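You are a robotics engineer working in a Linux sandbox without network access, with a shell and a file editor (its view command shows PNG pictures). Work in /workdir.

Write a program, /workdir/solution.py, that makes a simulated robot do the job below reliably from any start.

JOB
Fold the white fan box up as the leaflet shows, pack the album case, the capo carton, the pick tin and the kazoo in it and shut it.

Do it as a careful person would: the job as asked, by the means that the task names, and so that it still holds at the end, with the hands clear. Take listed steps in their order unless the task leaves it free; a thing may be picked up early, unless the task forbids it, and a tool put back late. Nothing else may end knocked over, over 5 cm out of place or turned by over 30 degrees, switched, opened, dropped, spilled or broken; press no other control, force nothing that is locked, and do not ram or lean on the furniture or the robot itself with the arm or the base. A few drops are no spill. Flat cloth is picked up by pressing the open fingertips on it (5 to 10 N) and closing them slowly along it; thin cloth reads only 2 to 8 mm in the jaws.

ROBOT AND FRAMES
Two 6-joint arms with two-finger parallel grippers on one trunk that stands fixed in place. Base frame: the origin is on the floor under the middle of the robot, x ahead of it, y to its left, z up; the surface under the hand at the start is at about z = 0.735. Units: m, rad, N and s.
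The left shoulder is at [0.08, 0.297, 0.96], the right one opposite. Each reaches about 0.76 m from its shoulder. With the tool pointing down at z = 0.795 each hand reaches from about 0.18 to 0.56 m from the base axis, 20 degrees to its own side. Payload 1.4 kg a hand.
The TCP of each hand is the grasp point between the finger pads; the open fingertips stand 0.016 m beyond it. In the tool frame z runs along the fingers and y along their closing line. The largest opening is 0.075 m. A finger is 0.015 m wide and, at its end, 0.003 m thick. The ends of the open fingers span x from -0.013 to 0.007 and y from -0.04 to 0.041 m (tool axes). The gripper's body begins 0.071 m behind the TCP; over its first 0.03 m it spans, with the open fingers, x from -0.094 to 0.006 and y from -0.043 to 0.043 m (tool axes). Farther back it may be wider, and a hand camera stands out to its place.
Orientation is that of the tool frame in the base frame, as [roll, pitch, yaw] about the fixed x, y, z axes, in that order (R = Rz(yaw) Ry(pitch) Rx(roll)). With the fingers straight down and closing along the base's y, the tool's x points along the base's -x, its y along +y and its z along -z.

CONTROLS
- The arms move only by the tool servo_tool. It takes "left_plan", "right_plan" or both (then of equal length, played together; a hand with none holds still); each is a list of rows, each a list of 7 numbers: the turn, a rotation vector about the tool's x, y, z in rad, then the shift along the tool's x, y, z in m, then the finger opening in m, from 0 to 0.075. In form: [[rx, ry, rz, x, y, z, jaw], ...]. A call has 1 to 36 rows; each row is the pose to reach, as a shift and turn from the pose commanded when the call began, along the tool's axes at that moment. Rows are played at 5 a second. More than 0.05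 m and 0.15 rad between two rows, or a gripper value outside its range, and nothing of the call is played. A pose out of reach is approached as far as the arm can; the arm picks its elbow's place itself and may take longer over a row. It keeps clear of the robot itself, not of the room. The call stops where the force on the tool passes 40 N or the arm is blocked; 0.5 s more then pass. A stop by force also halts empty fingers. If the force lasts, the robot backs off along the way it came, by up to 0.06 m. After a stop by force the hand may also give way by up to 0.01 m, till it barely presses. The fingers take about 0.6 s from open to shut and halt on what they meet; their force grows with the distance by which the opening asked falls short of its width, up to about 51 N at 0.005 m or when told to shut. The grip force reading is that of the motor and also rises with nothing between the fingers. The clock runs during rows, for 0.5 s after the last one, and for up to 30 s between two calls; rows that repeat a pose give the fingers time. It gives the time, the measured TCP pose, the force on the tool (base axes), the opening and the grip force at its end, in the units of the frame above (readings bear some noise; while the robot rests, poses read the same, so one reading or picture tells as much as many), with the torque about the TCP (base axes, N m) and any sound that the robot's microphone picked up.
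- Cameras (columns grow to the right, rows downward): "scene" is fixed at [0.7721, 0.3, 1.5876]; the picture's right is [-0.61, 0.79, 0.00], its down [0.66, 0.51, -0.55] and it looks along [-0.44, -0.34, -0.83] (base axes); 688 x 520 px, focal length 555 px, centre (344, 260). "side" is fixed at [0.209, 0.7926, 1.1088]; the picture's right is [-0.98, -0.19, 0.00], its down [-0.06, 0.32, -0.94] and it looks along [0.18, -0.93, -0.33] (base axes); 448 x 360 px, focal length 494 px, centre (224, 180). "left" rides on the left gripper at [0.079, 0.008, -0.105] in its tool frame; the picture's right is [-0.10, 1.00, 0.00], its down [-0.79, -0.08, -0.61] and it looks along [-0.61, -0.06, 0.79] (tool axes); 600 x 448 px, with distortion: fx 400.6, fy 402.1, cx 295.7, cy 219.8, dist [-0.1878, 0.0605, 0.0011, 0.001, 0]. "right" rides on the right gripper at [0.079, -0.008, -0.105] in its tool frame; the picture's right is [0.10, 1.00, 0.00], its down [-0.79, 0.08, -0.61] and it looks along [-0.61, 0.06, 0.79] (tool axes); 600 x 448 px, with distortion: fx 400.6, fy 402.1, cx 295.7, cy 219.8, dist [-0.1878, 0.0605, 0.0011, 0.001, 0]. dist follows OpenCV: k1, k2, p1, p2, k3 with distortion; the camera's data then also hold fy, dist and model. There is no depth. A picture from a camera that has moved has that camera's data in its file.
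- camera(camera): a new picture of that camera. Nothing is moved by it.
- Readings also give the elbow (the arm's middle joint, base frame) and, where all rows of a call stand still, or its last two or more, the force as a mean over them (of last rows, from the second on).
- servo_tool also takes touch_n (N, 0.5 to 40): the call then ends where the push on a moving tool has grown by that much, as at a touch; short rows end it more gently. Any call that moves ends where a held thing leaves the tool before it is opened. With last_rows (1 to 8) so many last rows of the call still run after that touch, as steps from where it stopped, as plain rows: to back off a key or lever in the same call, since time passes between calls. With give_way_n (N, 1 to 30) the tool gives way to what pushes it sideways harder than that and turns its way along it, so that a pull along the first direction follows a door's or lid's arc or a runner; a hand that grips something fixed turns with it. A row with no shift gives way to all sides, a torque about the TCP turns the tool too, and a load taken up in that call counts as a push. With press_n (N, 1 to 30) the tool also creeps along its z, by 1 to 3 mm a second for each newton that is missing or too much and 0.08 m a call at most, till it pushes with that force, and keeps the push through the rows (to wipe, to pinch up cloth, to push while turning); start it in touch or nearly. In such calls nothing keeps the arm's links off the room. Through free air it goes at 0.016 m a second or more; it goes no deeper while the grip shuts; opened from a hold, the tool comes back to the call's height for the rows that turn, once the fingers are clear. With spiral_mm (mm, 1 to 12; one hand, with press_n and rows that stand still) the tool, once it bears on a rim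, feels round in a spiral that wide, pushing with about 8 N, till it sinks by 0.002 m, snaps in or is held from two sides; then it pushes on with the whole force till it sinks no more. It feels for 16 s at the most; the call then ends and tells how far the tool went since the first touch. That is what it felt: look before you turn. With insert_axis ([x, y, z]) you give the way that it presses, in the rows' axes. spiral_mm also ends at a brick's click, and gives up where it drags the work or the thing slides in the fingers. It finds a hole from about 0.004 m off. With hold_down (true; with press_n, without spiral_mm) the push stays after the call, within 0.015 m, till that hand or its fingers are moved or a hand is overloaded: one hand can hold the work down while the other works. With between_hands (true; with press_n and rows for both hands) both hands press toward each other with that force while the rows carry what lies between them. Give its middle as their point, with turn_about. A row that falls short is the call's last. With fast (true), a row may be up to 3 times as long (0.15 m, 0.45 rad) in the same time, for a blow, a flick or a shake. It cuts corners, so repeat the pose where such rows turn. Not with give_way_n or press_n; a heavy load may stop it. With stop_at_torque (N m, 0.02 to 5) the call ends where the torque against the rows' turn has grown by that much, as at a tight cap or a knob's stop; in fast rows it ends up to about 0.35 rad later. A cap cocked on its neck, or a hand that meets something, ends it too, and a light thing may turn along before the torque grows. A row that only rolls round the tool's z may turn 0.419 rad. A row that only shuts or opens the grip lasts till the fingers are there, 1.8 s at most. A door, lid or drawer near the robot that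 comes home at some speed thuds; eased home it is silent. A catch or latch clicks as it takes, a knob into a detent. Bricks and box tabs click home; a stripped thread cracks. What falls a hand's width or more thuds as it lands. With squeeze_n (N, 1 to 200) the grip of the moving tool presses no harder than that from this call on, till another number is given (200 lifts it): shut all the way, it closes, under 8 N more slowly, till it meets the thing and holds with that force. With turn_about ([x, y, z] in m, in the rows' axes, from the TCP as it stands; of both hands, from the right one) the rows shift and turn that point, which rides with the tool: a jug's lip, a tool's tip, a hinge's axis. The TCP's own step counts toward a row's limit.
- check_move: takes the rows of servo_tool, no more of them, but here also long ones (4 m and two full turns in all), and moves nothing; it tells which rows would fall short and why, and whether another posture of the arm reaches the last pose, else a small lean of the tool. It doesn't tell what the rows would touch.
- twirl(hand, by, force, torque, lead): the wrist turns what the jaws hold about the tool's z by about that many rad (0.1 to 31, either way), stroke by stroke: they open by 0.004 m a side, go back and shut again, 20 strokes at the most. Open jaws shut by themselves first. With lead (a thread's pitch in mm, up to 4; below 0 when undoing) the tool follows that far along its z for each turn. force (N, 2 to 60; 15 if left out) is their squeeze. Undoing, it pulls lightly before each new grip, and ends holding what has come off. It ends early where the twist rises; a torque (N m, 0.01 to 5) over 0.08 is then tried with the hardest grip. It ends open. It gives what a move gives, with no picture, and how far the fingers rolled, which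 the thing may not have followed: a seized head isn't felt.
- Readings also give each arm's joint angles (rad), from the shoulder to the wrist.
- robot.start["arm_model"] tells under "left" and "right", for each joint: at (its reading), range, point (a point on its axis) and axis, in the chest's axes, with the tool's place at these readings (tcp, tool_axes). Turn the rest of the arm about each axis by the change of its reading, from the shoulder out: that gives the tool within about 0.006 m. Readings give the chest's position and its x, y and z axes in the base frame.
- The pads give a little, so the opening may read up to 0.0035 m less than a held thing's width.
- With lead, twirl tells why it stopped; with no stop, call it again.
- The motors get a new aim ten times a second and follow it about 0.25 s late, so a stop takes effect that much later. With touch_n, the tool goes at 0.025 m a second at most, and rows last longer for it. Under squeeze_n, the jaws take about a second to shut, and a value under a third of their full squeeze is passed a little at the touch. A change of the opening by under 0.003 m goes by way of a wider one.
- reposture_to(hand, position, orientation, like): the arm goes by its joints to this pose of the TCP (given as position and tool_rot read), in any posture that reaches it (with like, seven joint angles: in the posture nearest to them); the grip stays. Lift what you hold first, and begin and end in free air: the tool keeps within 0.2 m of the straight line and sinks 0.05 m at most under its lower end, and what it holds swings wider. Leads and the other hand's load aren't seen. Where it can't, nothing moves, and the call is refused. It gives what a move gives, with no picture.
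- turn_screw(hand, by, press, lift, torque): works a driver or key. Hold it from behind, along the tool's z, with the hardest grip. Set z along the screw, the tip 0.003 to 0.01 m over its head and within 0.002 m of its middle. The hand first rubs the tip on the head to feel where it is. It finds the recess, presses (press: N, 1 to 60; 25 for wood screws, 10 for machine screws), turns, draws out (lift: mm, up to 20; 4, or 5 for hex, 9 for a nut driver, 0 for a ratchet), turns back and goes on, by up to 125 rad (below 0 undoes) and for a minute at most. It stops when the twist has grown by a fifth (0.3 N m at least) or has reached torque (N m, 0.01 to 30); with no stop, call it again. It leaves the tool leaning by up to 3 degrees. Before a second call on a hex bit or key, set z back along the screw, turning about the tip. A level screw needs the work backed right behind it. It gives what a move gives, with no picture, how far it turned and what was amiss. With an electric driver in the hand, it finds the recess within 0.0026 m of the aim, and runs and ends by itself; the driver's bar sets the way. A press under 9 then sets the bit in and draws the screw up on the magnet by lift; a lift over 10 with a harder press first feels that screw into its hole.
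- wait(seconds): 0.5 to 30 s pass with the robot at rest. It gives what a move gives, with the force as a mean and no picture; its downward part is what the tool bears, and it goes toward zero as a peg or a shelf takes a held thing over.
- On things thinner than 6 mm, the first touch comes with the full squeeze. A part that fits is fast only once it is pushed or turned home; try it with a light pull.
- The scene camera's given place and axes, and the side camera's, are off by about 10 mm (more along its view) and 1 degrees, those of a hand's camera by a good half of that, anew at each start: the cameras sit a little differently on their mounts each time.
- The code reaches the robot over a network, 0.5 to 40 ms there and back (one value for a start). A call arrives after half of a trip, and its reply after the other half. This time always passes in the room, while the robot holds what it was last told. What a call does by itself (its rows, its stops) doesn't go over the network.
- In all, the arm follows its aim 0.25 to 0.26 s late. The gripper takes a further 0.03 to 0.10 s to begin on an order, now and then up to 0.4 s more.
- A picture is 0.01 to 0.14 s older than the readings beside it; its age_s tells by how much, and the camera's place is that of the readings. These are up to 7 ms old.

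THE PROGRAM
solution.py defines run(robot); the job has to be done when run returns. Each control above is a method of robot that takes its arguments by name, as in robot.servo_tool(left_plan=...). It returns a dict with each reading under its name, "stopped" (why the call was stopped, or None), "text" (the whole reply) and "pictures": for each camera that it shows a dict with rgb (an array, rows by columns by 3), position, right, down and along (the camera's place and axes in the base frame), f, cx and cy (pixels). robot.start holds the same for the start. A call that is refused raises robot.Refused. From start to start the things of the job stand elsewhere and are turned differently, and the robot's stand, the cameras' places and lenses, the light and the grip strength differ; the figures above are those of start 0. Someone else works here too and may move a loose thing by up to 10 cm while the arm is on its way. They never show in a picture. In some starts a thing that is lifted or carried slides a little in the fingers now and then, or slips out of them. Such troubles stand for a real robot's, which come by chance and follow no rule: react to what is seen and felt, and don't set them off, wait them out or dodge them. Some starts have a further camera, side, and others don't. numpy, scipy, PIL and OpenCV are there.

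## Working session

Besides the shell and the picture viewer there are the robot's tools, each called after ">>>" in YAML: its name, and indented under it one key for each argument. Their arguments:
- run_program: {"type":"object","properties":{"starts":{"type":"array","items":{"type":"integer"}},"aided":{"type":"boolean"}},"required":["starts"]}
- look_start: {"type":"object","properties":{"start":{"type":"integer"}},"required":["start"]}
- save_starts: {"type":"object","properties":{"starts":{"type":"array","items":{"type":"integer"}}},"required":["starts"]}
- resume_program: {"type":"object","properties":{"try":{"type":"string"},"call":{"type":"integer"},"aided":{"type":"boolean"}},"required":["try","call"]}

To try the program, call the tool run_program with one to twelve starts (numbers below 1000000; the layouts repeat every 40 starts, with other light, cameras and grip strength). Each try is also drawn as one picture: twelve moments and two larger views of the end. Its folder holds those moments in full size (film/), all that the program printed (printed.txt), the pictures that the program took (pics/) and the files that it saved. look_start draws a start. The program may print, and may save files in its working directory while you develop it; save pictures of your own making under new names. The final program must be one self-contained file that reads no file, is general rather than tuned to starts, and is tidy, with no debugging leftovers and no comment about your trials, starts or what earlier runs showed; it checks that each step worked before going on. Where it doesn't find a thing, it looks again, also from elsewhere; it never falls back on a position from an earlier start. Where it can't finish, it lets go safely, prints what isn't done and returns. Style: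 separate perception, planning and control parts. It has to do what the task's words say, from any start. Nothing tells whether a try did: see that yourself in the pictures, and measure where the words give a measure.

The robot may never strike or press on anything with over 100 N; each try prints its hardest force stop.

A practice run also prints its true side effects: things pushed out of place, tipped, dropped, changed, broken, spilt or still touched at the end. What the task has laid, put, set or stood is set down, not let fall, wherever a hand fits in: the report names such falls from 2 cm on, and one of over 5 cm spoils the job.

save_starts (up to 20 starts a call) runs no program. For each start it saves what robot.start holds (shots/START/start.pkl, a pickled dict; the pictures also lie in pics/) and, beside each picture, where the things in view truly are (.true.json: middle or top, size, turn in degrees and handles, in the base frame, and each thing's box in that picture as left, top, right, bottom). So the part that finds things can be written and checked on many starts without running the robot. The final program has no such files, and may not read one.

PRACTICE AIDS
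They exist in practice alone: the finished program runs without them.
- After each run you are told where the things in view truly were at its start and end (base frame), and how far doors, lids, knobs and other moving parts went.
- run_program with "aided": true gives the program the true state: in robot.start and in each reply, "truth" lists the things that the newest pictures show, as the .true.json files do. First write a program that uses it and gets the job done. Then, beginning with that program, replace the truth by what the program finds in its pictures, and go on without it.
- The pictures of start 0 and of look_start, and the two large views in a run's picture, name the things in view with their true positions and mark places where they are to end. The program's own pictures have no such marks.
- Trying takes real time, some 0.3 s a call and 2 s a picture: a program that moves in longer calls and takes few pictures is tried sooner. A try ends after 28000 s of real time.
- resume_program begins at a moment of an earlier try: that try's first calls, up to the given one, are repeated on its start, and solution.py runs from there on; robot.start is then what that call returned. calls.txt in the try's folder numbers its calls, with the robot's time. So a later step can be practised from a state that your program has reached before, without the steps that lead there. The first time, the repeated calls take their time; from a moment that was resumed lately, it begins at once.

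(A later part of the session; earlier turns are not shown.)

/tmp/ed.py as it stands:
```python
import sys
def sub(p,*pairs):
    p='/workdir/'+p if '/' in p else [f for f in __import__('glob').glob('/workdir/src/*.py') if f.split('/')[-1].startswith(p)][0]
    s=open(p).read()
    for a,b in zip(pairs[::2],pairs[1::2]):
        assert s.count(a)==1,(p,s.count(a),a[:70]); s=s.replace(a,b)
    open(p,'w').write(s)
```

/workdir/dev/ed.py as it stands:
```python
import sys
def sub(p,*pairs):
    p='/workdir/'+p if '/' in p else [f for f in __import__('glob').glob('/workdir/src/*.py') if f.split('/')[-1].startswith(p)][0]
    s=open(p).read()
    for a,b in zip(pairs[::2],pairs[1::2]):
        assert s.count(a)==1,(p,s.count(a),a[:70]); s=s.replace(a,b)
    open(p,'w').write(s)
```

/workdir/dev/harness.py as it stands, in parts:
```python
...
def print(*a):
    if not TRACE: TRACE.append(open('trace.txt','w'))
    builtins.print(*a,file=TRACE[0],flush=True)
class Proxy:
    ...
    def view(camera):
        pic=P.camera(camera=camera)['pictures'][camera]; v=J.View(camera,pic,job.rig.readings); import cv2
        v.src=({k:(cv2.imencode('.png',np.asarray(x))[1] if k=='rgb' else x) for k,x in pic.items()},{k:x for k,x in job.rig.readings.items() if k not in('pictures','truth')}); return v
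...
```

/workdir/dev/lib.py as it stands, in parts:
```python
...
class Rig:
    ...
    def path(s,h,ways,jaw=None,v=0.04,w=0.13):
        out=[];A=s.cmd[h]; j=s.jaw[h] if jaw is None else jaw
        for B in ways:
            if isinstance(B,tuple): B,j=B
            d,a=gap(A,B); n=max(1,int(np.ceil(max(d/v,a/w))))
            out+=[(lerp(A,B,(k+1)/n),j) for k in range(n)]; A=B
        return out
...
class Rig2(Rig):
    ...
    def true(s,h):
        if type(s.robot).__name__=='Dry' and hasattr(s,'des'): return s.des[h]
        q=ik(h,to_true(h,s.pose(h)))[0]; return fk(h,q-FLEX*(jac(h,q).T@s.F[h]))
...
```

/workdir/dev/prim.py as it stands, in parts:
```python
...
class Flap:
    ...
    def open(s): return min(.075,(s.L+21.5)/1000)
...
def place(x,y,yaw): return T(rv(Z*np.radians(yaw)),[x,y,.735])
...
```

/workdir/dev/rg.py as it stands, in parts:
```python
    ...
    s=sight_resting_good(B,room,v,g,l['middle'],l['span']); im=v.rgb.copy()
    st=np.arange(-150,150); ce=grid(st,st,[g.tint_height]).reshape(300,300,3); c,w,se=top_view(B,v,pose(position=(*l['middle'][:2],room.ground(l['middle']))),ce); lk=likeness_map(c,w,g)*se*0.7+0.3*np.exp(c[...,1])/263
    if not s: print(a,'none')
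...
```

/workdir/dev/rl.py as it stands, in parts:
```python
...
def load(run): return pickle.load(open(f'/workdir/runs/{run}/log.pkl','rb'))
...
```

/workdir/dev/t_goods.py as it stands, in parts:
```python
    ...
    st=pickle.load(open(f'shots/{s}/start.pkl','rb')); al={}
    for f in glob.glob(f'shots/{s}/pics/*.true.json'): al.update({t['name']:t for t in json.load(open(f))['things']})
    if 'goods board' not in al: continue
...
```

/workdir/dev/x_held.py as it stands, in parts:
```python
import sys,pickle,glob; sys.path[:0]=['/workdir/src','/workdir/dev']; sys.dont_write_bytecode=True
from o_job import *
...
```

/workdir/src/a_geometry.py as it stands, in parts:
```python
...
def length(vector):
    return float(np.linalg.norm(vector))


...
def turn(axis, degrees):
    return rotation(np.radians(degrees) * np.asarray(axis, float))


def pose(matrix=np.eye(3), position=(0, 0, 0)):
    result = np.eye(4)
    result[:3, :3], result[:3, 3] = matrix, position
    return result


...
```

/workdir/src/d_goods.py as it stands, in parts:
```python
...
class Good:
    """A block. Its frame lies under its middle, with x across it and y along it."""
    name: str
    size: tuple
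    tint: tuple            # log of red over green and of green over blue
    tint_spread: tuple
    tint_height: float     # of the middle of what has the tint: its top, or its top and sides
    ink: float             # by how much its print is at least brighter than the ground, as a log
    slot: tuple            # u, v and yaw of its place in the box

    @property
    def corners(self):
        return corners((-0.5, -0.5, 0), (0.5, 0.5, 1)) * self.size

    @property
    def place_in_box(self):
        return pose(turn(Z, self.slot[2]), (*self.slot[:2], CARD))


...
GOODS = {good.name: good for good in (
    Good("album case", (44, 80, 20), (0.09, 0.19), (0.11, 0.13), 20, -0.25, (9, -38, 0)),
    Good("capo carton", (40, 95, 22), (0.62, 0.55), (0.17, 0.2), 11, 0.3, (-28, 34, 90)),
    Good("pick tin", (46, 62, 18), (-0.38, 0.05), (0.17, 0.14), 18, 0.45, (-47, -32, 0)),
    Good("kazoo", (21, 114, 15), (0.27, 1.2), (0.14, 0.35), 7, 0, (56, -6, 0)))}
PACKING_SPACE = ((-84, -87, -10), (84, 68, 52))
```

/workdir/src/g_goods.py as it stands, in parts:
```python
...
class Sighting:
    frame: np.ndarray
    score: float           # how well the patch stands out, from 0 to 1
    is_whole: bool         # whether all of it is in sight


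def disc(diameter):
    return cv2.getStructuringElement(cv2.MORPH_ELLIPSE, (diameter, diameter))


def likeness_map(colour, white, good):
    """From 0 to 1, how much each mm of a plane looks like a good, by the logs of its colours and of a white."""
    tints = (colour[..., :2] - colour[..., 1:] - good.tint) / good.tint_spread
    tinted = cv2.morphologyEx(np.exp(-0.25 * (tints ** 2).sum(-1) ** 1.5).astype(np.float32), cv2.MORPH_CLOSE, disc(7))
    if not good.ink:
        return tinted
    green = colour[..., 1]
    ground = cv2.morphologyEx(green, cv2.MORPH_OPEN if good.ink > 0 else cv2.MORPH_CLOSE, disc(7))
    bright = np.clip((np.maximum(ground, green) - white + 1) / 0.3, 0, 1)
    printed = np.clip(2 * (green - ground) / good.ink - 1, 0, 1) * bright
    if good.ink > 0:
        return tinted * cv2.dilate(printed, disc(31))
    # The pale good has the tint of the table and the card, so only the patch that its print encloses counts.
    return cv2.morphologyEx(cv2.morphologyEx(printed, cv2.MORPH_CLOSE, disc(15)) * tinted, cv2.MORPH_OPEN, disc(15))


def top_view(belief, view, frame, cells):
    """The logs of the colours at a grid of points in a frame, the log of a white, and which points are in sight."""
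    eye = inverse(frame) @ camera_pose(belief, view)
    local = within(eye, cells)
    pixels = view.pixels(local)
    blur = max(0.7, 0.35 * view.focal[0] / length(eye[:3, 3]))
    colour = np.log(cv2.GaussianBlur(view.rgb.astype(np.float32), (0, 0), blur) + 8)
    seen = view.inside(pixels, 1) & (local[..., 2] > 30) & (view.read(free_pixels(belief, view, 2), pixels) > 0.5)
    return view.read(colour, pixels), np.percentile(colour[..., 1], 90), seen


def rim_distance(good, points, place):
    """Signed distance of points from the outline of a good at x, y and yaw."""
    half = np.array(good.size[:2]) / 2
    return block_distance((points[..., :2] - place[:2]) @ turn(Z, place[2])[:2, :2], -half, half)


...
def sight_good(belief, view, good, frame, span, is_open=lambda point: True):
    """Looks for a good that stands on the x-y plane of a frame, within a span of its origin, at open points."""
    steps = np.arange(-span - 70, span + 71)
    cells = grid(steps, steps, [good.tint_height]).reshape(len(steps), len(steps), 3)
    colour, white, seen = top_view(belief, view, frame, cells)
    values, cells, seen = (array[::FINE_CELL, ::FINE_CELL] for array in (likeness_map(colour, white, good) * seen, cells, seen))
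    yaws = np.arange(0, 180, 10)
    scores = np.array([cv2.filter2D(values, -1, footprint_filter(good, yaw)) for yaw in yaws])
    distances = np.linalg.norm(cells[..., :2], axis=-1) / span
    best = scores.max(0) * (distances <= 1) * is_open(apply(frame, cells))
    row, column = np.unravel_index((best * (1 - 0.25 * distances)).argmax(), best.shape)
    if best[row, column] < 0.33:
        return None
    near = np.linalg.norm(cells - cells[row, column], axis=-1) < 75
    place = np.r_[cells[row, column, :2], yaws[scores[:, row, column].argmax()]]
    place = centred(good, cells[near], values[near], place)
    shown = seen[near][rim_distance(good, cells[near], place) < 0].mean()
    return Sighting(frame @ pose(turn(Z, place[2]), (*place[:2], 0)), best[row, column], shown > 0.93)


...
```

View /workdir/dev/v/a.png

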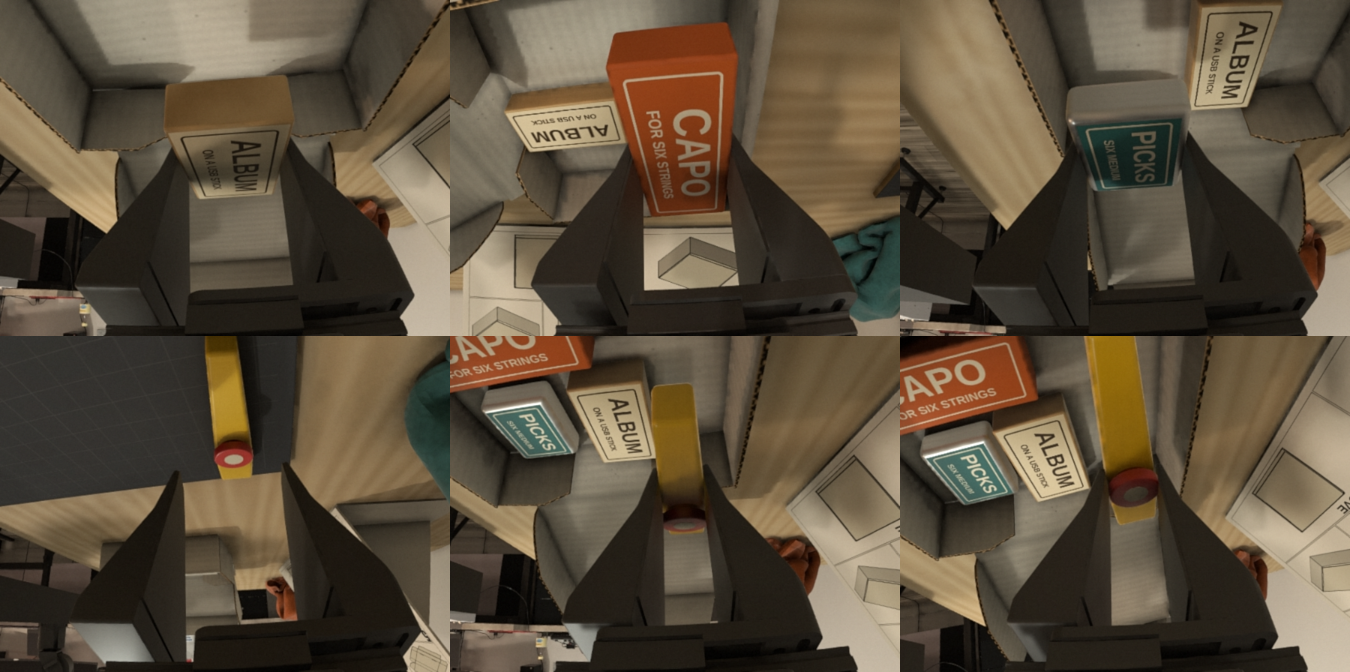

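```bash
cd /workdir; cat dev/t_goods.py; cat > dev/x_red.py <<'E'
import sys,pickle,glob,json; sys.path[:0]=['/workdir/src','/workdir/dev']; sys.dont_write_bytecode=True
from o_job import *
np.set_printoptions(precision=2,suppress=True,linewidth=200)
for s in range(0,40,2):
    for f in glob.glob(f'/workdir/shots/{s}/pics/*_left.true.json'):
        t=[x for x in json.load(open(f))['things'] if x['name']=='kazoo'] if isinstance(json.load(open(f)),dict) else [x for x in json.load(open(f)) if x['name']=='kazoo']
        if not t: continue
        b=[v for k,v in t[0].items() if 'box' in k][0]; im=cv2.imread(f.replace('.true.json','.png'))[...,::-1].astype(np.float32)
        c=np.log(cv2.GaussianBlur(im,(0,0),1)[max(0,int(b[1])):int(b[3]),max(0,int(b[0])):int(b[2])]+8); ti=(c[...,:2]-c[...,1:]).reshape(-1,2); m=(ti[:,0]>0.6)&(ti[:,1]<0.35)
        if m.sum()>10: print(s,m.sum(),np.percentile(ti[m],[15,50,85],axis=0).T.ravel())
E
python dev/x_red.py
```

```text
import sys,pickle,json,glob,time,numpy as np,cv2
sys.path.insert(0,'src'); sys.dont_write_bytecode=True
from g_tracker import *
np.set_printoptions(precision=1,suppress=True,linewidth=200)
class R:
    def __init__(s,b): s.board=b
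    ground=Room.ground
    def thing_distance(s,p): return 50+0*p[...,0]
n=0;bad=0;E=[]
for s in map(int,sys.argv[1:]) if len(sys.argv)>1 else range(40):
    st=pickle.load(open(f'shots/{s}/start.pkl','rb')); al={}
    for f in glob.glob(f'shots/{s}/pics/*.true.json'): al.update({t['name']:t for t in json.load(open(f))['things']})
    if 'goods board' not in al: continue
    b=al['goods board']; room=R(on_table([b['centre'][0]*1e3,b['centre'][1]*1e3,b['yaw']+90]))
    for cam in('left','scene'):
        th={t['name']:t for t in json.load(open(f'shots/{s}/pics/000_{cam}.true.json'))['things']}
        v=View(cam,st['pictures'][cam],st); B=first_belief(); o=f'{s} {cam[0]}'; t0=time.time(); errs=[]
        for name,g in GOODS.items():
            vis=name in th and 'box' in th[name] and th[name]['box'][1]>0 and th[name]['box'][0]>0 and cam=='left'
            r=sight_resting_good(B,room,v,g,room.board[:3,3],230)
            if r is None:
                if vis: o+=f' {name[0]}:MISS'; bad+=1
                continue
            t=al.get(name)
            if not t: continue
            e=np.r_[r.frame[:3,3]-np.array(t['centre'])*1e3+[0,0,t['size'][2]*500],wrap(place_of(r.frame)[2]-t['yaw']-90,180)]
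            errs.append((name,e,f' s{r.score:.2f} w{r.is_whole:d}')); n+=1
        if errs:
            m=np.median([e[:2] for _,e,_ in errs],0)
            for name,e,side in errs:
                d=e-np.r_[m,0,0]; E.append((cam,name,*d,float(side[2:6])*10))
                if np.abs(d[:2]).max()>14 or abs(d[3])>7 or np.abs(m).max()>45: o+=f' {name[0]}:{d}{side}'
        if len(o)>5: print(o)
print(n,bad,time.time()-t0)
for cam in('left','scene'):
    for name in GOODS:
        a=np.array([e[2:] for e in E if e[:2]==(cam,name)]); print(cam,name,len(a),np.median(a,0),np.percentile(np.abs(a-np.median(a,0)),80,axis=0))
0 146 [0.73 0.87 1.   0.18 0.23 0.28]
2 78 [0.66 0.82 0.94 0.13 0.16 0.27]
4 208 [0.72 0.88 0.98 0.1  0.14 0.2 ]
6 38 [0.66 0.85 0.98 0.18 0.22 0.3 ]
8 80 [0.65 0.83 0.95 0.13 0.17 0.25]
10 172 [0.72 0.88 1.02 0.13 0.18 0.24]
14 62 [0.7  0.86 0.98 0.18 0.21 0.3 ]
16 184 [0.71 0.84 0.94 0.11 0.15 0.23]
18 209 [0.71 0.87 0.98 0.09 0.14 0.22]
20 87 [0.68 0.85 0.97 0.07 0.14 0.25]
22 179 [0.72 0.88 0.97 0.09 0.15 0.23]
24 209 [0.73 0.88 0.95 0.13 0.16 0.21]
26 211 [0.71 0.86 0.97 0.14 0.18 0.24]
28 45 [0.65 0.79 0.98 0.24 0.28 0.32]
30 140 [0.68 0.76 0.83 0.12 0.15 0.23]
32 168 [0.71 0.89 1.04 0.17 0.21 0.26]Traceback (most recent call last):
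  File "/workdir/dev/x_red.py", line 8, in <module>
    b=[v for k,v in t[0].items() if 'box' in k][0]; im=cv2.imread(f.replace('.true.json','.png'))[...,::-1].astype(np.float32)
      ~~~~~~~~~~~~~~~~~~~~~~~~~~~~~~~~~~~~~~~~~^^^
IndexError: list index out of range
```

```bash
cd /workdir; PYTHONPATH=dev python - <<'E'
from ed import sub
sub('d_','''    tint: tuple            # log of red over green and of green over blue
    tint_spread: tuple
    tint_height: float     # of the middle of what has the tint: its top, or its top and sides
''','''    tints: tuple           # for each of its colours, the logs of red over green and of green over blue, and their spreads
    tint_height: float     # of the middle of what has these tints: its top, or its top and sides
''','''(0.09, 0.19), (0.11, 0.13), 20, -0.25,''','''((0.09, 0.19, 0.11, 0.13),), 20, -0.22,''',
'''(0.62, 0.55), (0.17, 0.2), 11''','''((0.62, 0.55, 0.17, 0.2),), 11''','''(-0.38, 0.05), (0.17, 0.14), 18''','''((-0.38, 0.05, 0.17, 0.14),), 18''',
'''(0.27, 1.2), (0.14, 0.35), 7''','''((0.27, 1.2, 0.14, 0.35), (0.9, 0.17, 0.17, 0.13)), 7''')
sub('g_go','''def likeness_map(colour, white, good):
    """From 0 to 1, how much each mm of a plane looks like a good, by the logs of its colours and of a white."""
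    tints = (colour[..., :2] - colour[..., 1:] - good.tint) / good.tint_spread
    tinted = cv2.morphologyEx(np.exp(-0.25 * (tints ** 2).sum(-1) ** 1.5).astype(np.float32), cv2.MORPH_CLOSE, disc(7))
''','''def likeness_map(colour, white, sharpness, good):
    """From 0 to 1, how much each mm of a plane looks like a good, by the logs of its colours and of a white."""
    tints = colour[..., :2] - colour[..., 1:]
    misses = np.min([(((tints - tint[:2]) / tint[2:]) ** 2).sum(-1) for tint in good.tints], 0)
    tinted = cv2.morphologyEx(np.exp(-0.25 * misses ** 1.5).astype(np.float32), cv2.MORPH_CLOSE, disc(7))
''','(green - ground) / good.ink - 1','(green - ground) / (good.ink * sharpness) - 1',
'''    """The logs of the colours at a grid of points in a frame, the log of a white, and which points are in sight."""''',
'''    """For a grid of points in a frame: the logs of their colours and of a white, the sharpness, and which are in sight."""''',
'''    blur = max(0.7, 0.35 * view.focal[0] / length(eye[:3, 3]))
    colour = np.log(cv2.GaussianBlur(view.rgb.astype(np.float32), (0, 0), blur) + 8)''','''    pixels_a_mm = view.focal[0] / length(eye[:3, 3])
    colour = np.log(cv2.GaussianBlur(view.rgb.astype(np.float32), (0, 0), max(0.7, 0.35 * pixels_a_mm)) + 8)''',
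'np.percentile(colour[..., 1], 90), seen','np.percentile(colour[..., 1], 90), min(1.0, 0.8 * pixels_a_mm), seen',
'''    colour, white, seen = top_view(belief, view, frame, cells)
    values, cells, seen = (array[::FINE_CELL, ::FINE_CELL] for array in (likeness_map(colour, white, good) * seen, cells, seen))''',
'''    *looks, seen = top_view(belief, view, frame, cells)
    values, cells = (array[::FINE_CELL, ::FINE_CELL] for array in (likeness_map(*looks, good) * seen, cells))''',
'''    shown = seen[near][rim_distance(good, cells[near], place) < 0].mean()
    return Sighting(frame @ pose(turn(Z, place[2]), (*place[:2], 0)), best[row, column], shown > 0.93)''','''    return Sighting(frame @ pose(turn(Z, place[2]), (*place[:2], 0)), best[row, column])''',
'''    is_whole: bool         # whether all of it is in sight
''','')
sub('dev/t_goods.py'," w{r.is_whole:d}","")
sub('dev/rg.py','c,w,se=top_view','c,w,sh,se=top_view','likeness_map(c,w,g)','likeness_map(c,w,sh,g)')
E
python dev/t_goods.py; python dev/rg.py 090 350 352 360 362 364 372
```

```text
0 l p:[ 0.8  3.1  0.  -7.9] s0.51
9 s a:[ 1.5 -1.   0.  -7. ] s0.36 c:[-1.5  9.5  0.  -0.4] s0.75 p:[ 4.1  1.   0.  -1.7] s0.63 k:[-4.1 -5.3  0.   0.6] s0.66
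10 s c:[ 0.   7.3  0.  -0.3] s0.71 p:[2.  0.  0.  3.3] s0.58 k:[-0.1 -8.7  0.  -1.2] s0.61
16 s a:[1.7 0.2 0.  9.7] s0.47
18 s k:[ -0.  -16.5   0.    0.7] s0.64
19 s a:[  0.6   0.3   0.  -20. ] s0.45
26 s p:[ 0.8 14.7  0.  -3.1] s0.71 k:[ -0.8 -14.7   0.   -7.2] s0.47
27 s p:[-3.3  2.7  0.   7.2] s0.46
29 s c:[ 3.5  0.1  0.  -8.8] s0.56
30 l p:[16.  -0.9  0.  -1.8] s0.35
31 l c:[-1.4  1.8  0.  15. ] s0.76
32 s c:[  0.7 -26.8   0.  -10.4] s0.42 k:[ -0.7  26.8   0.  -19. ] s0.38
33 s p:[-0.7  0.   0.  13.3] s0.66
36 s p:[ 4.3 -2.6  0.  -8. ] s0.50
201 0 0.8743789196014404
left album case 30 [-0.8  0.7  0.  -0.6  7.2] [2.3 2.2 0.  3.5 0.9]
left capo carton 30 [0.1 0.  0.  0.1 7.8] [1.8 1.8 0.  3.7 0.9]
left pick tin 25 [ 3.6  0.9  0.  -0.3  5.8] [7.7 5.6 0.  3.1 1.8]
left kazoo 30 [-0.6 -3.   0.  -0.9  7.6] [4.8 4.7 0.  3.7 1. ]
scene album case 12 [ 1.   0.2  0.  -0.3  4.8] [1.  1.3 0.  6.7 2.4]
scene capo carton 26 [0.  3.3 0.  0.2 6.4] [1.8 5.9 0.  2.3 1.2]
scene pick tin 20 [0.2 0.  0.  0.5 6.7] [3.8 1.  0.  5.6 1.7]
scene kazoo 28 [-0.1 -5.4  0.  -0.9  6.6] [2.6 5.4 0.  1.7 1.5]
350 0.74 [-6.  2. -0.]
352 0.73 [-6.  3.  0.]
360 0.79 [  1. -14.   1.]
362 0.82 [  1. -17.   1.]
364 0.82 [ -2. -18.   1.]
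372 0.82 [ -1. -12.   1.]
```

```bash
cd /workdir; python dev/rg.py 090 350 360 364 372
```

```text
350 0.74 [-6.  2. -0.]
360 0.79 [  1. -14.   1.]
364 0.82 [ -2. -18.   1.]
372 0.82 [ -1. -12.   1.]
```

View /workdir/dev/v/a.png

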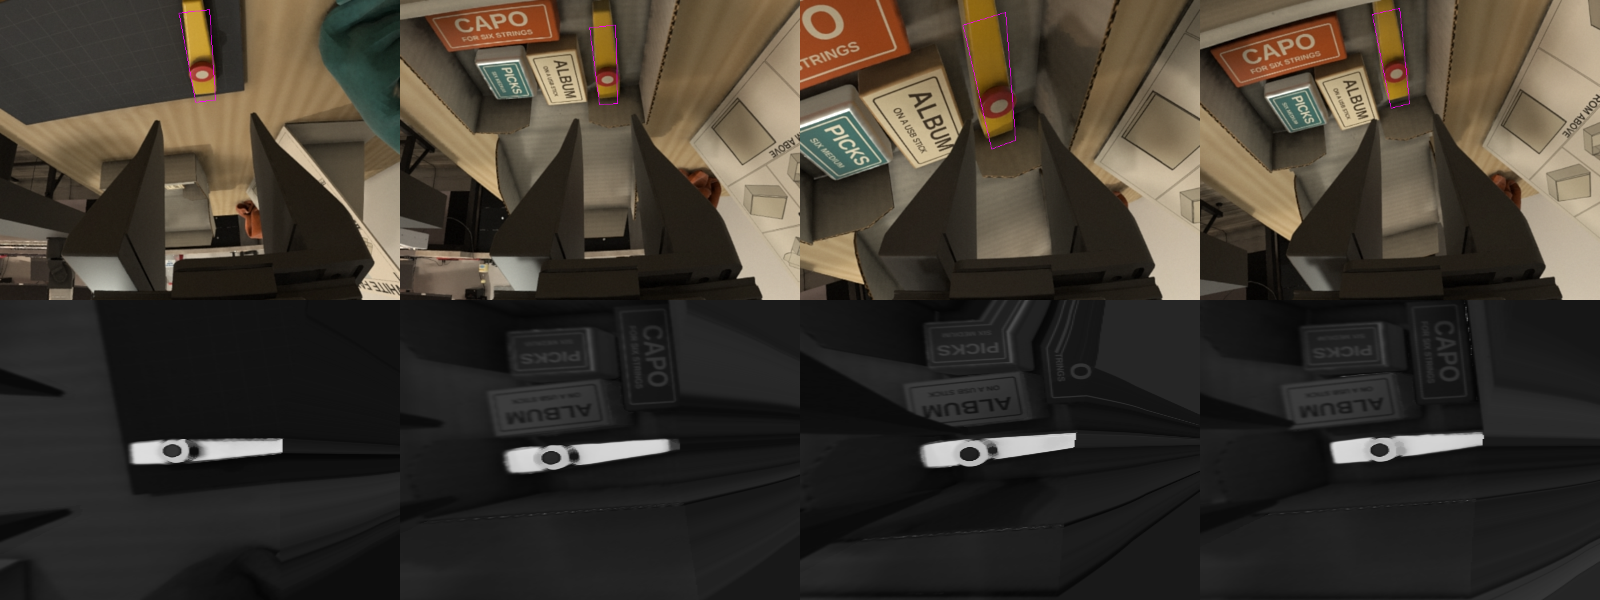

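```bash
cd /workdir; sed -i 's/(0.9, 0.17, 0.17, 0.13)), 7,/(0.9, 0.17, 0.17, 0.13)), 14,/' src/d_goods.py; python dev/rg.py 090 350 352 360 362 364 372; cat src/m_fold.py; head -30 src/a_geometry.py; cat src/g_tracker.py
```

```text
350 0.72 [-6.  9. -0.]
352 0.72 [-7. 12. -0.]
360 0.79 [-1. -6.  1.]
362 0.82 [-2. -9.  1.]
364 0.79 [ -5. -10.   1.]
372 0.8 [-3. -6.  1.]
from l_worker import *
# ======================================================================================================================
# Skills: folding
# ======================================================================================================================

STANDING = {"far wall": 70, "near wall": 66, "far wing": 83, "near wing": 83, "flap": 56}


class BoxFolder(Worker):
    def angle(self, name):
        return self.tracker.folds[name]

    def lift(self, task, name):
        """Raises a flat or nearly flat panel by some degrees."""
        lifter, = self.get_ready(task)
        angle = self.angle(name)
        self.foresee({name: (angle + 12, 4)}, {name: (angle, 2)}, {name: (angle + 24, 5)}, shift=5)
        if angle < 5:
            lifter = self.lift_flat(lifter)
        else:
            squeeze, press, pull = lifter.loads(angle)
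            self.do((lifter, lifter.take_raised_edge(angle, press, pull)), squeeze=squeeze)
            self.await_grip(lifter, 3)
            self.do((lifter, lifter.further_swing(angle) + [Way(rows=12)]))
        self.do((lifter, lifter.let_go()), squeeze=FULL_SQUEEZE)
        self.look(lifter.hand)
        return self.angle(name) > angle + 4

    def lift_flat(self, lifter):
        outer = lifter.outer(lifter.opening)
        self.do((lifter, lifter.touch_edge()), squeeze=FULL_SQUEEZE)
        for by in (5, 10, 15):
            if self.felt(lifter, outer)[0] > lifter.reach - 1.5:
                self.do((lifter, lifter.nudge_edge(by)))
        self.do((lifter, lifter.take_flat_edge(self.felt(lifter, outer)[0])), squeeze=lifter.SQUEEZE)
        width = self.rig.width(lifter.hand)
        if self.await_grip(lifter, lifter.SQUEEZE - 5) and width > lifter.reach:
            width = self.rig.width(lifter.hand)
            lifter = lifter.moved(self.felt(lifter, lifter.outer(width))[0] - lifter.reach)
            self.do((lifter, lifter.first_swing(width) + [Way(rows=12)]))
        return lifter

    def bend(self, task, name):
        """Bends a raised panel over so far that it stays up."""
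        bender, = self.get_ready(task)
        angle, is_wall = self.angle(name), "wall" in name
        self.foresee({name: (77 if is_wall else 65, 6)}, {name: (angle, 3)}, {name: (52, 7)})
        self.do((bender, bender.take_raised_edge(angle, 11, 1) + bender.stand_up(angle)), squeeze=8)
        self.do((bender, bender.pinch()), squeeze=30)
        self.await_grip(bender, 15)
        self.do((bender, bender.bend()), squeeze=40)
        self.rig.wait(10 if is_wall else 2)
        self.do((bender, bender.let_go()), squeeze=FULL_SQUEEZE)
        self.look(bender.hand)
        return self.angle(name) > angle + 4

    def overfold(self, task, name):
        folder, = self.get_ready(task)
        angle = self.angle(name)
        self.foresee({name: (89, 6)}, {name: (angle, 3)}, {name: (112, 8)})
        self.do((folder, folder.close_in()), squeeze=9)
        if self.await_grip(folder, 6) and self.rig.width(folder.hand) > 35:
            width = self.rig.arms[folder.hand].jaw = self.rig.width(folder.hand)
            folder = folder.moved(self.felt(folder, folder.outer(width))[0] - 1.5)
            self.do((folder, folder.fold_over(1.5 - width)), squeeze=FULL_SQUEEZE)
            self.rig.wait(6)
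        self.do((folder, folder.let_go()), squeeze=FULL_SQUEEZE)
        self.look(folder.hand)
        return self.angle(name) > angle + 4

    def stand_panel_up(self, name):
        """One move toward a standing side wall, wing or flap. Tells whether it stands."""
        tasks, angle = self.planner.stages[name], self.angle(name)
        phase = int(np.searchsorted((30, 55)[:len(tasks) - 1], angle))
        self.make_room(name, tasks[phase:])
        (self.lift, self.bend, self.overfold)[phase](tasks[phase], name)
        return self.angle(name) > STANDING[name]

    def fold_ear(self, name):
        self.make_room(name, self.planner.stages[name])
        sweeper, holder = self.get_ready(self.planner.stages[name][0])
        angle, wall = self.angle(name), PANELS[name].parent
        lean = self.angle(wall)
        behind = sweeper.get_behind(angle, lean)
        self.foresee({name: (83, 6), wall: (lean - 2, 5)}, *({name: (a, 9)} for a in (angle, 30, 57, 105)))
        self.do((holder, holder.press()), (sweeper, behind[:1]))
        self.do((sweeper, behind + sweeper.sweep(angle, lean)))
        self.rig.wait(7)
        self.do((sweeper, sweeper.let_go(lean)))
        if name == "far front ear":
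            self.do((sweeper, sweeper.right_wall(lean)))
        self.do((holder, holder.let_go()))
        self.look(sweeper.hand, holder.hand)
        if self.angle(name) < 74:
            self.failed.append(sweeper)
        return self.angle(name) >= 74

    def hold_near_wall(self, holder):
        """Returns the holder for the wall as it stands, and its pose in the box frame."""
        holder = holder.for_folds(self.tracker.folds)
        self.pinch(holder)
        return holder, inverse(self.tracker.box) @ self.rig.aimed(holder.hand).tool

    def raise_front_wall(self, stage):
        self.make_room(stage, self.planner.stages[stage])
        scooper, holder = self.get_ready(self.planner.stages[stage][0])
        holder, held = self.hold_near_wall(holder)
        grip = self.grip_on_box(holder)
        self.foresee({"front wall": (45, 7), "wall top": (2, 2), "inner wall": (2, 2)},
                     {"front wall": (0, 3)}, {"front wall": (22, 9)}, shift=6)
        self.do((holder, holder.roll(held)))
        self.do((scooper, scooper.reach_under()))
        self.do((holder, holder.press(held, 3, 6)), (scooper, [scooper.at_angle(18, rows=6)]))
        self.follow(holder, grip)
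        self.do((scooper, scooper.raise_wall() + [Way(rows=15)]))
        self.follow(holder, grip)
        self.do((scooper, scooper.let_go()))
        self.do((holder, holder.let_go()))
        self.look(scooper.hand, holder.hand)
        return self.angle("front wall") > 25

    def crease_wall_top(self, stage):
        self.make_room(stage, self.planner.stages[stage])
        creaser, holder = self.get_ready(self.planner.stages[stage][0])
        holder, held = self.hold_near_wall(holder)
        self.do((holder, holder.press(held, 3, 4)))
        if not self.look(creaser.hand):
            return False
        grip, angle = self.grip_on_box(holder), self.angle("front wall")
        self.foresee(*({"front wall": (12, 6), "wall top": (top, 8), "inner wall": (inner, 4 + inner / 4)}
                       for top, inner in ((62, 2), (5, 50), (20, 2))))
        self.do((creaser, creaser.press_flat(angle)))
        self.do((creaser, creaser.pinch()), squeeze=30)
        self.await_grip(creaser, 15)
        self.do((creaser, creaser.bend()), squeeze=40)
        self.rig.wait(8)
        self.follow(holder, grip)
        self.do((creaser, creaser.let_go()), squeeze=FULL_SQUEEZE)
        self.do((holder, holder.let_go()))
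        self.look(creaser.hand, holder.hand)
        return self.angle("wall top") > 42

    def roll_inner_wall(self):
        roller, holder = self.get_ready(self.planner.stages["inner wall"][0])
        holder, held = self.hold_near_wall(holder)
        self.do((holder, holder.press(held, 3, 4)))
        if not self.look(roller.hand):
            return
        front, top, inner = (self.angle(name) for name in ("front wall", "wall top", "inner wall"))
        rolled = {"front wall": (91, 2), "wall top": (76, 5), "inner wall": (102, 5), "far wall": (87, 4), "near wall": (88, 2),
                  "far front ear": (88, 2), "near front ear": (88, 2)}
        self.foresee(rolled, *({"front wall": (48, 9), "wall top": (55, 8), "inner wall": (inner, 12), "far wall": (77, 4),
                                "near wall": (77, 4), "far front ear": (80, 4), "near front ear": (80, 4)} for inner in (5, 30, 60)),
                     {"front wall": (12, 6), "wall top": (75, 12), "inner wall": (2, 4), "far wall": (73, 4), "near wall": (77, 4),
                      "far front ear": (80, 4), "near front ear": (80, 4)})
        self.do((roller, roller.get_behind(front, top, inner) + roller.raise_wall(front, 55, inner)))
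        self.do((holder, holder.press(held, 93 - holder.angle, 5)))
        grip = self.grip_on_box(holder)
        self.do((roller, roller.raise_wall(55, 90, inner)))
        for force in (12, 14, 16, 18):
            self.follow(holder, grip)
            self.do((roller, roller.ease() + roller.press_in(force)))
            if self.felt(roller, roller.tip(-26))[1] < 40:
                self.do((roller, roller.descend()))
                self.follow(holder, grip)
                self.do((holder, [Way(pushes=[], rows=2), Way(jaw=14, rows=3)]))
                self.seat_tabs(roller)
                break
        self.do((roller, roller.let_go()))
        self.do((holder, holder.for_folds({"near wall": 89}).let_go()))
        self.look(roller.hand, holder.hand)

    def seat_tabs(self, seater):
        """Nudges the inner wall on, a little farther each time, until its tabs drop into their slots."""
        self.do((seater, seater.close_in()))
        for opening in (11.3, 10.5, 9.7, 9, 8):
            if "click" not in self.rig.heard:
                self.do((seater, seater.nudge(opening)))

    def lock_front(self, stage):
        """Rolls the inner wall in and presses its tabs into their slots, which is heard."""
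        tasks = self.planner.stages[stage]
        self.make_room(stage, tasks)
        self.rig.heard = ""
        if self.is_rolled():
            seater, = self.get_ready(tasks[1])
            self.tracker.unsettle(6, 2)
            self.do((seater, seater.straddle()))
            self.seat_tabs(seater)
            self.do((seater, seater.let_go()))
        else:
            self.roll_inner_wall()
        if "click" not in self.rig.heard and self.is_rolled():
            presser, = self.get_ready(tasks[2])
            self.do((presser, presser.take(20) + presser.let_go()))
        if "click" in self.rig.heard:
            self.tracker.lock(LOCKED)
            self.doubts = ()
        return "click" in self.rig.heard

    def is_rolled(self):
        return sum(map(self.angle, ("front wall", "wall top", "inner wall"))) > 245

    def fold_back_wall(self, stage):
        self.make_room(stage, self.planner.stages[stage])
        tilter, holder = self.get_ready(self.planner.stages[stage][0])
        self.foresee({"base": (36, 5)}, {"base": (0, 2)}, {"base": (18, 7)}, shift=6)
        self.do((holder, holder.press()), (tilter, tilter.touch()))
        self.do((tilter, tilter.tilt()))
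        self.rig.wait(6)
        self.do((tilter, tilter.let_go()))
        self.do((holder, [holder.at(2), Way(shifted(holder.at(75).tool, -80 * Y))]))
        self.look("scene", holder.hand)
        return self.angle("base") > 22

    def set_tray_down(self, stage):
        self.make_room(stage, self.planner.stages[stage])
        leveller, = self.get_ready(self.planner.stages[stage][0])
        angle = self.angle("base")
        self.foresee({"base": (0, 0.3), "back wall": (34, 5)}, {"base": (angle, 4), "back wall": (0, 0.3)}, shift=8)
        self.do((leveller, leveller.push_down(angle)))
        self.look("scene", leveller.hand)
        return self.angle("base") < 5

    def shut_lid(self, stage):
        self.make_room(stage, self.planner.stages[stage])
        tucker, pusher = self.get_ready(self.planner.stages[stage][0])
        wall = self.angle("back wall")
        self.foresee({"back wall": (89, 2), "lid": (92, 2), "flap": (87, 2), "far wing": (90, 2), "near wing": (90, 2)},
                     *({"back wall": (back, 8), "lid": (lid, 10), "flap": (66, 8)} for back, lid in ((45, 5), (50, 45), (75, 75))))
        self.do((tucker, tucker.take(12)), (pusher, [pusher.hover(wall), pusher.behind(wall, 35, stride=20)]))
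        self.check_holds(tucker)
        self.do((pusher, pusher.raise_lid(wall)), (tucker, tucker.press(12, 3.5)))
        self.check_holds(tucker, pusher)
        self.do((tucker, tucker.stand_back()))
        self.do((pusher, [pusher.lower(55)]))
        stages = [(v, 88, (-push, -0.2 * push), 55, (0.8 * push, -3.5 - 0.3 * push)) for v, push in ((84, 2), (76, 5), (68, 5.5))]
        stages += [(67, z, (-5.5, 0), lid, (4.5, -press)) for lid, z, press in ((61, 80, 7), (67, 72, 8), (73, 68, 10), (79, 68, 12))]
        for v, z, on_flap, lid, on_lid in stages:
            self.do((tucker, [tucker.before_flap(v, z, on_flap, rows=4)]), (pusher, [pusher.lower(lid, on_lid)]))
            self.check_holds(tucker, pusher)
        self.do((tucker, tucker.withdraw()), (pusher, [pusher.lower(82, (0, -6))]))
        self.do((pusher, pusher.press_shut() + [Way(rows=12)]))
        self.do((pusher, [Way(pushes=[]), raised(pusher.press_shut()[0], 110)]))
        self.look("scene", pusher.hand)
        return self.angle("lid") > 85
"""Folds the white fan box, packs the four goods into it and shuts it.

Lengths are in mm, forces in N, joint angles in rad and all other angles in degrees.
The box frame has its origin on the table under the middle of the box's base, u (x) toward the far side wall,
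v (y) toward the front wall and z up.

Parts: geometry, models (arm, box, goods), perception, planning, control, skills and the job itself.
"""
import copy
import itertools
import re
from dataclasses import dataclass, field, replace

import cv2
import numpy as np
from scipy.ndimage import gaussian_filter1d, maximum_filter1d
from scipy.spatial.transform import Rotation

# ======================================================================================================================
# Geometry
# ======================================================================================================================

X, Y, Z = np.eye(3)
TABLE_Z = 735.0


class Unfinished(Exception):
    """A step of the job could not be done."""


from g_goods import *
# ======================================================================================================================
# Perception: keeping track of the box
# ======================================================================================================================

GOOD_FIT, SURE_FIT = 0.5, 0.62


class Tracker:
    """Holds what is believed about the box, the arms and the cameras, and corrects it by pictures."""

    def __init__(self):
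        self.belief = first_belief()
        self.random = np.random.default_rng(0)
        self.last_joints = {hand: np.zeros(6) for hand in HANDS}
        self.locked = ()

    @property
    def box(self):
        return box_frame(self.belief)

    @property
    def folds(self):
        return fold_angles(self.belief)

    def expect(self, folds):
        """Takes note of angles and their spreads, by name, that folds should have now."""
        self.belief = self.belief.assuming(folds)

    def lock(self, folds):
        """Takes note of folds that can't change any more."""
        self.expect({name: (angle, 0.3) for name, angle in folds.items()})
        self.locked = tuple(folds)

    def unsettle(self, shift=3.0, turn_by=1.0, folds=1.0):
        """Takes note that the box was touched."""
        self.belief.loosen("box", [shift, shift, turn_by])
        for name, angle in self.folds.items():
            if abs(angle) > 5 and name not in self.locked:
                self.belief.loosen(name, folds)

    def note_posture(self, view):
        if view.camera in HANDS:
            joints = view.joints[view.camera]
            kept = np.exp(-(length(joints - self.last_joints[view.camera]) / 0.7) ** 2)
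            self.belief.fade(view.camera + " slack", min(kept, 0.95), SLACK)
            self.last_joints[view.camera] = joints

    def fit_box(self, prior, view):
        """The belief after one picture, the log odds that the picture supports it, and the share of matched edges."""
        free = free_pixels(prior, view)

        def model(belief):
            edges = unmasked(box_edges(view, camera_pose(belief, view), box_frame(belief), fold_angles(belief)), view, free)
            return edges, box_slopes(belief, view, edges)

        belief, edges, matched = fit_edges(view, prior, prior, model, free, self.random)
        odds = 2 * edges.weights @ (matched - 0.42 * edges.chances)
        surprise = length(np.linalg.solve(prior.root(), belief.mean - prior.mean)) ** 2 / 2
        return belief, odds - surprise, edges.weights @ matched / (edges.weights @ edges.chances + 2)

    def best_fit(self, prior, views, states):
        """The belief after pictures, for the state of the folds that they support most; None if they support none.

        The first state is the likeliest.
        """
        results = []
        for number, state in enumerate(states):
            belief, supports = prior.assuming(state), []
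            for view in views:
                fitted, odds, share = self.fit_box(belief, view)
                if share > GOOD_FIT and odds > 0:
                    belief, supports = fitted, supports + [odds]
            if supports:
                results.append((belief, sum(supports) - 2.0 * (number > 0)))
        if len(results) < 2:
            return results[0][0] if results else None
        beliefs, totals = zip(*results)
        return beliefs[np.argmax(totals + 0.7 * sum(colour_odds(beliefs, view) for view in views))]

    def correct(self, views, doubts=()):
        """Corrects the belief by pictures of one moment. Doubts are other states of the folds that may be the case.

        Returns whether a picture showed the box near where it was expected.
        """
        for view in views:
            self.note_posture(view)
        prior = self.belief
        expected = {name: (prior[name][0], prior.spread(name)[0]) for doubt in doubts for name in doubt}
        states = [{**expected, **doubt} for doubt in ({}, *doubts)]
        fitted = self.best_fit(prior, views, states)
        if fitted is None:
            return False
        if doubts:
            # With the box in its place, the states are compared on equal terms.
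            placed = fitted.copy()
            placed.covariance += 0.03 * prior.covariance
            fitted = self.best_fit(placed, views, states) or fitted
        self.belief = fitted
        return True

    def search(self, view, middle, spans, doubts=()):
        """Looks for the box within spans in x, y and yaw around a place, with its folds as expected or as doubted."""
        finds = []
        for state in ({}, *doubts):
            prior = self.belief.assuming(state)
            place, contrast = search_box(prior, view, middle, spans)
            prior.reset("box", place, [12, 12, 3])
            fitted, odds, share = self.fit_box(prior, view)
            if contrast > 0.2 and share > SURE_FIT and odds > 6:
                finds.append((odds, fitted["box"]))
        if finds:
            self.belief.reset("box", max(finds, key=lambda find: find[0])[1], [8, 8, 2])
        return bool(finds) and self.correct([view], doubts)

    def fit_fingers(self, view):
        """Corrects the mount of a hand's camera by the outlines of the open fingers."""
        belief, edges, matched = fit_edges(view, self.belief, self.belief, lambda state: finger_edges(state, view),
                                           None, self.random)
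        if edges.weights @ matched > GOOD_FIT * edges.weights @ edges.chances:
            self.belief = belief
```

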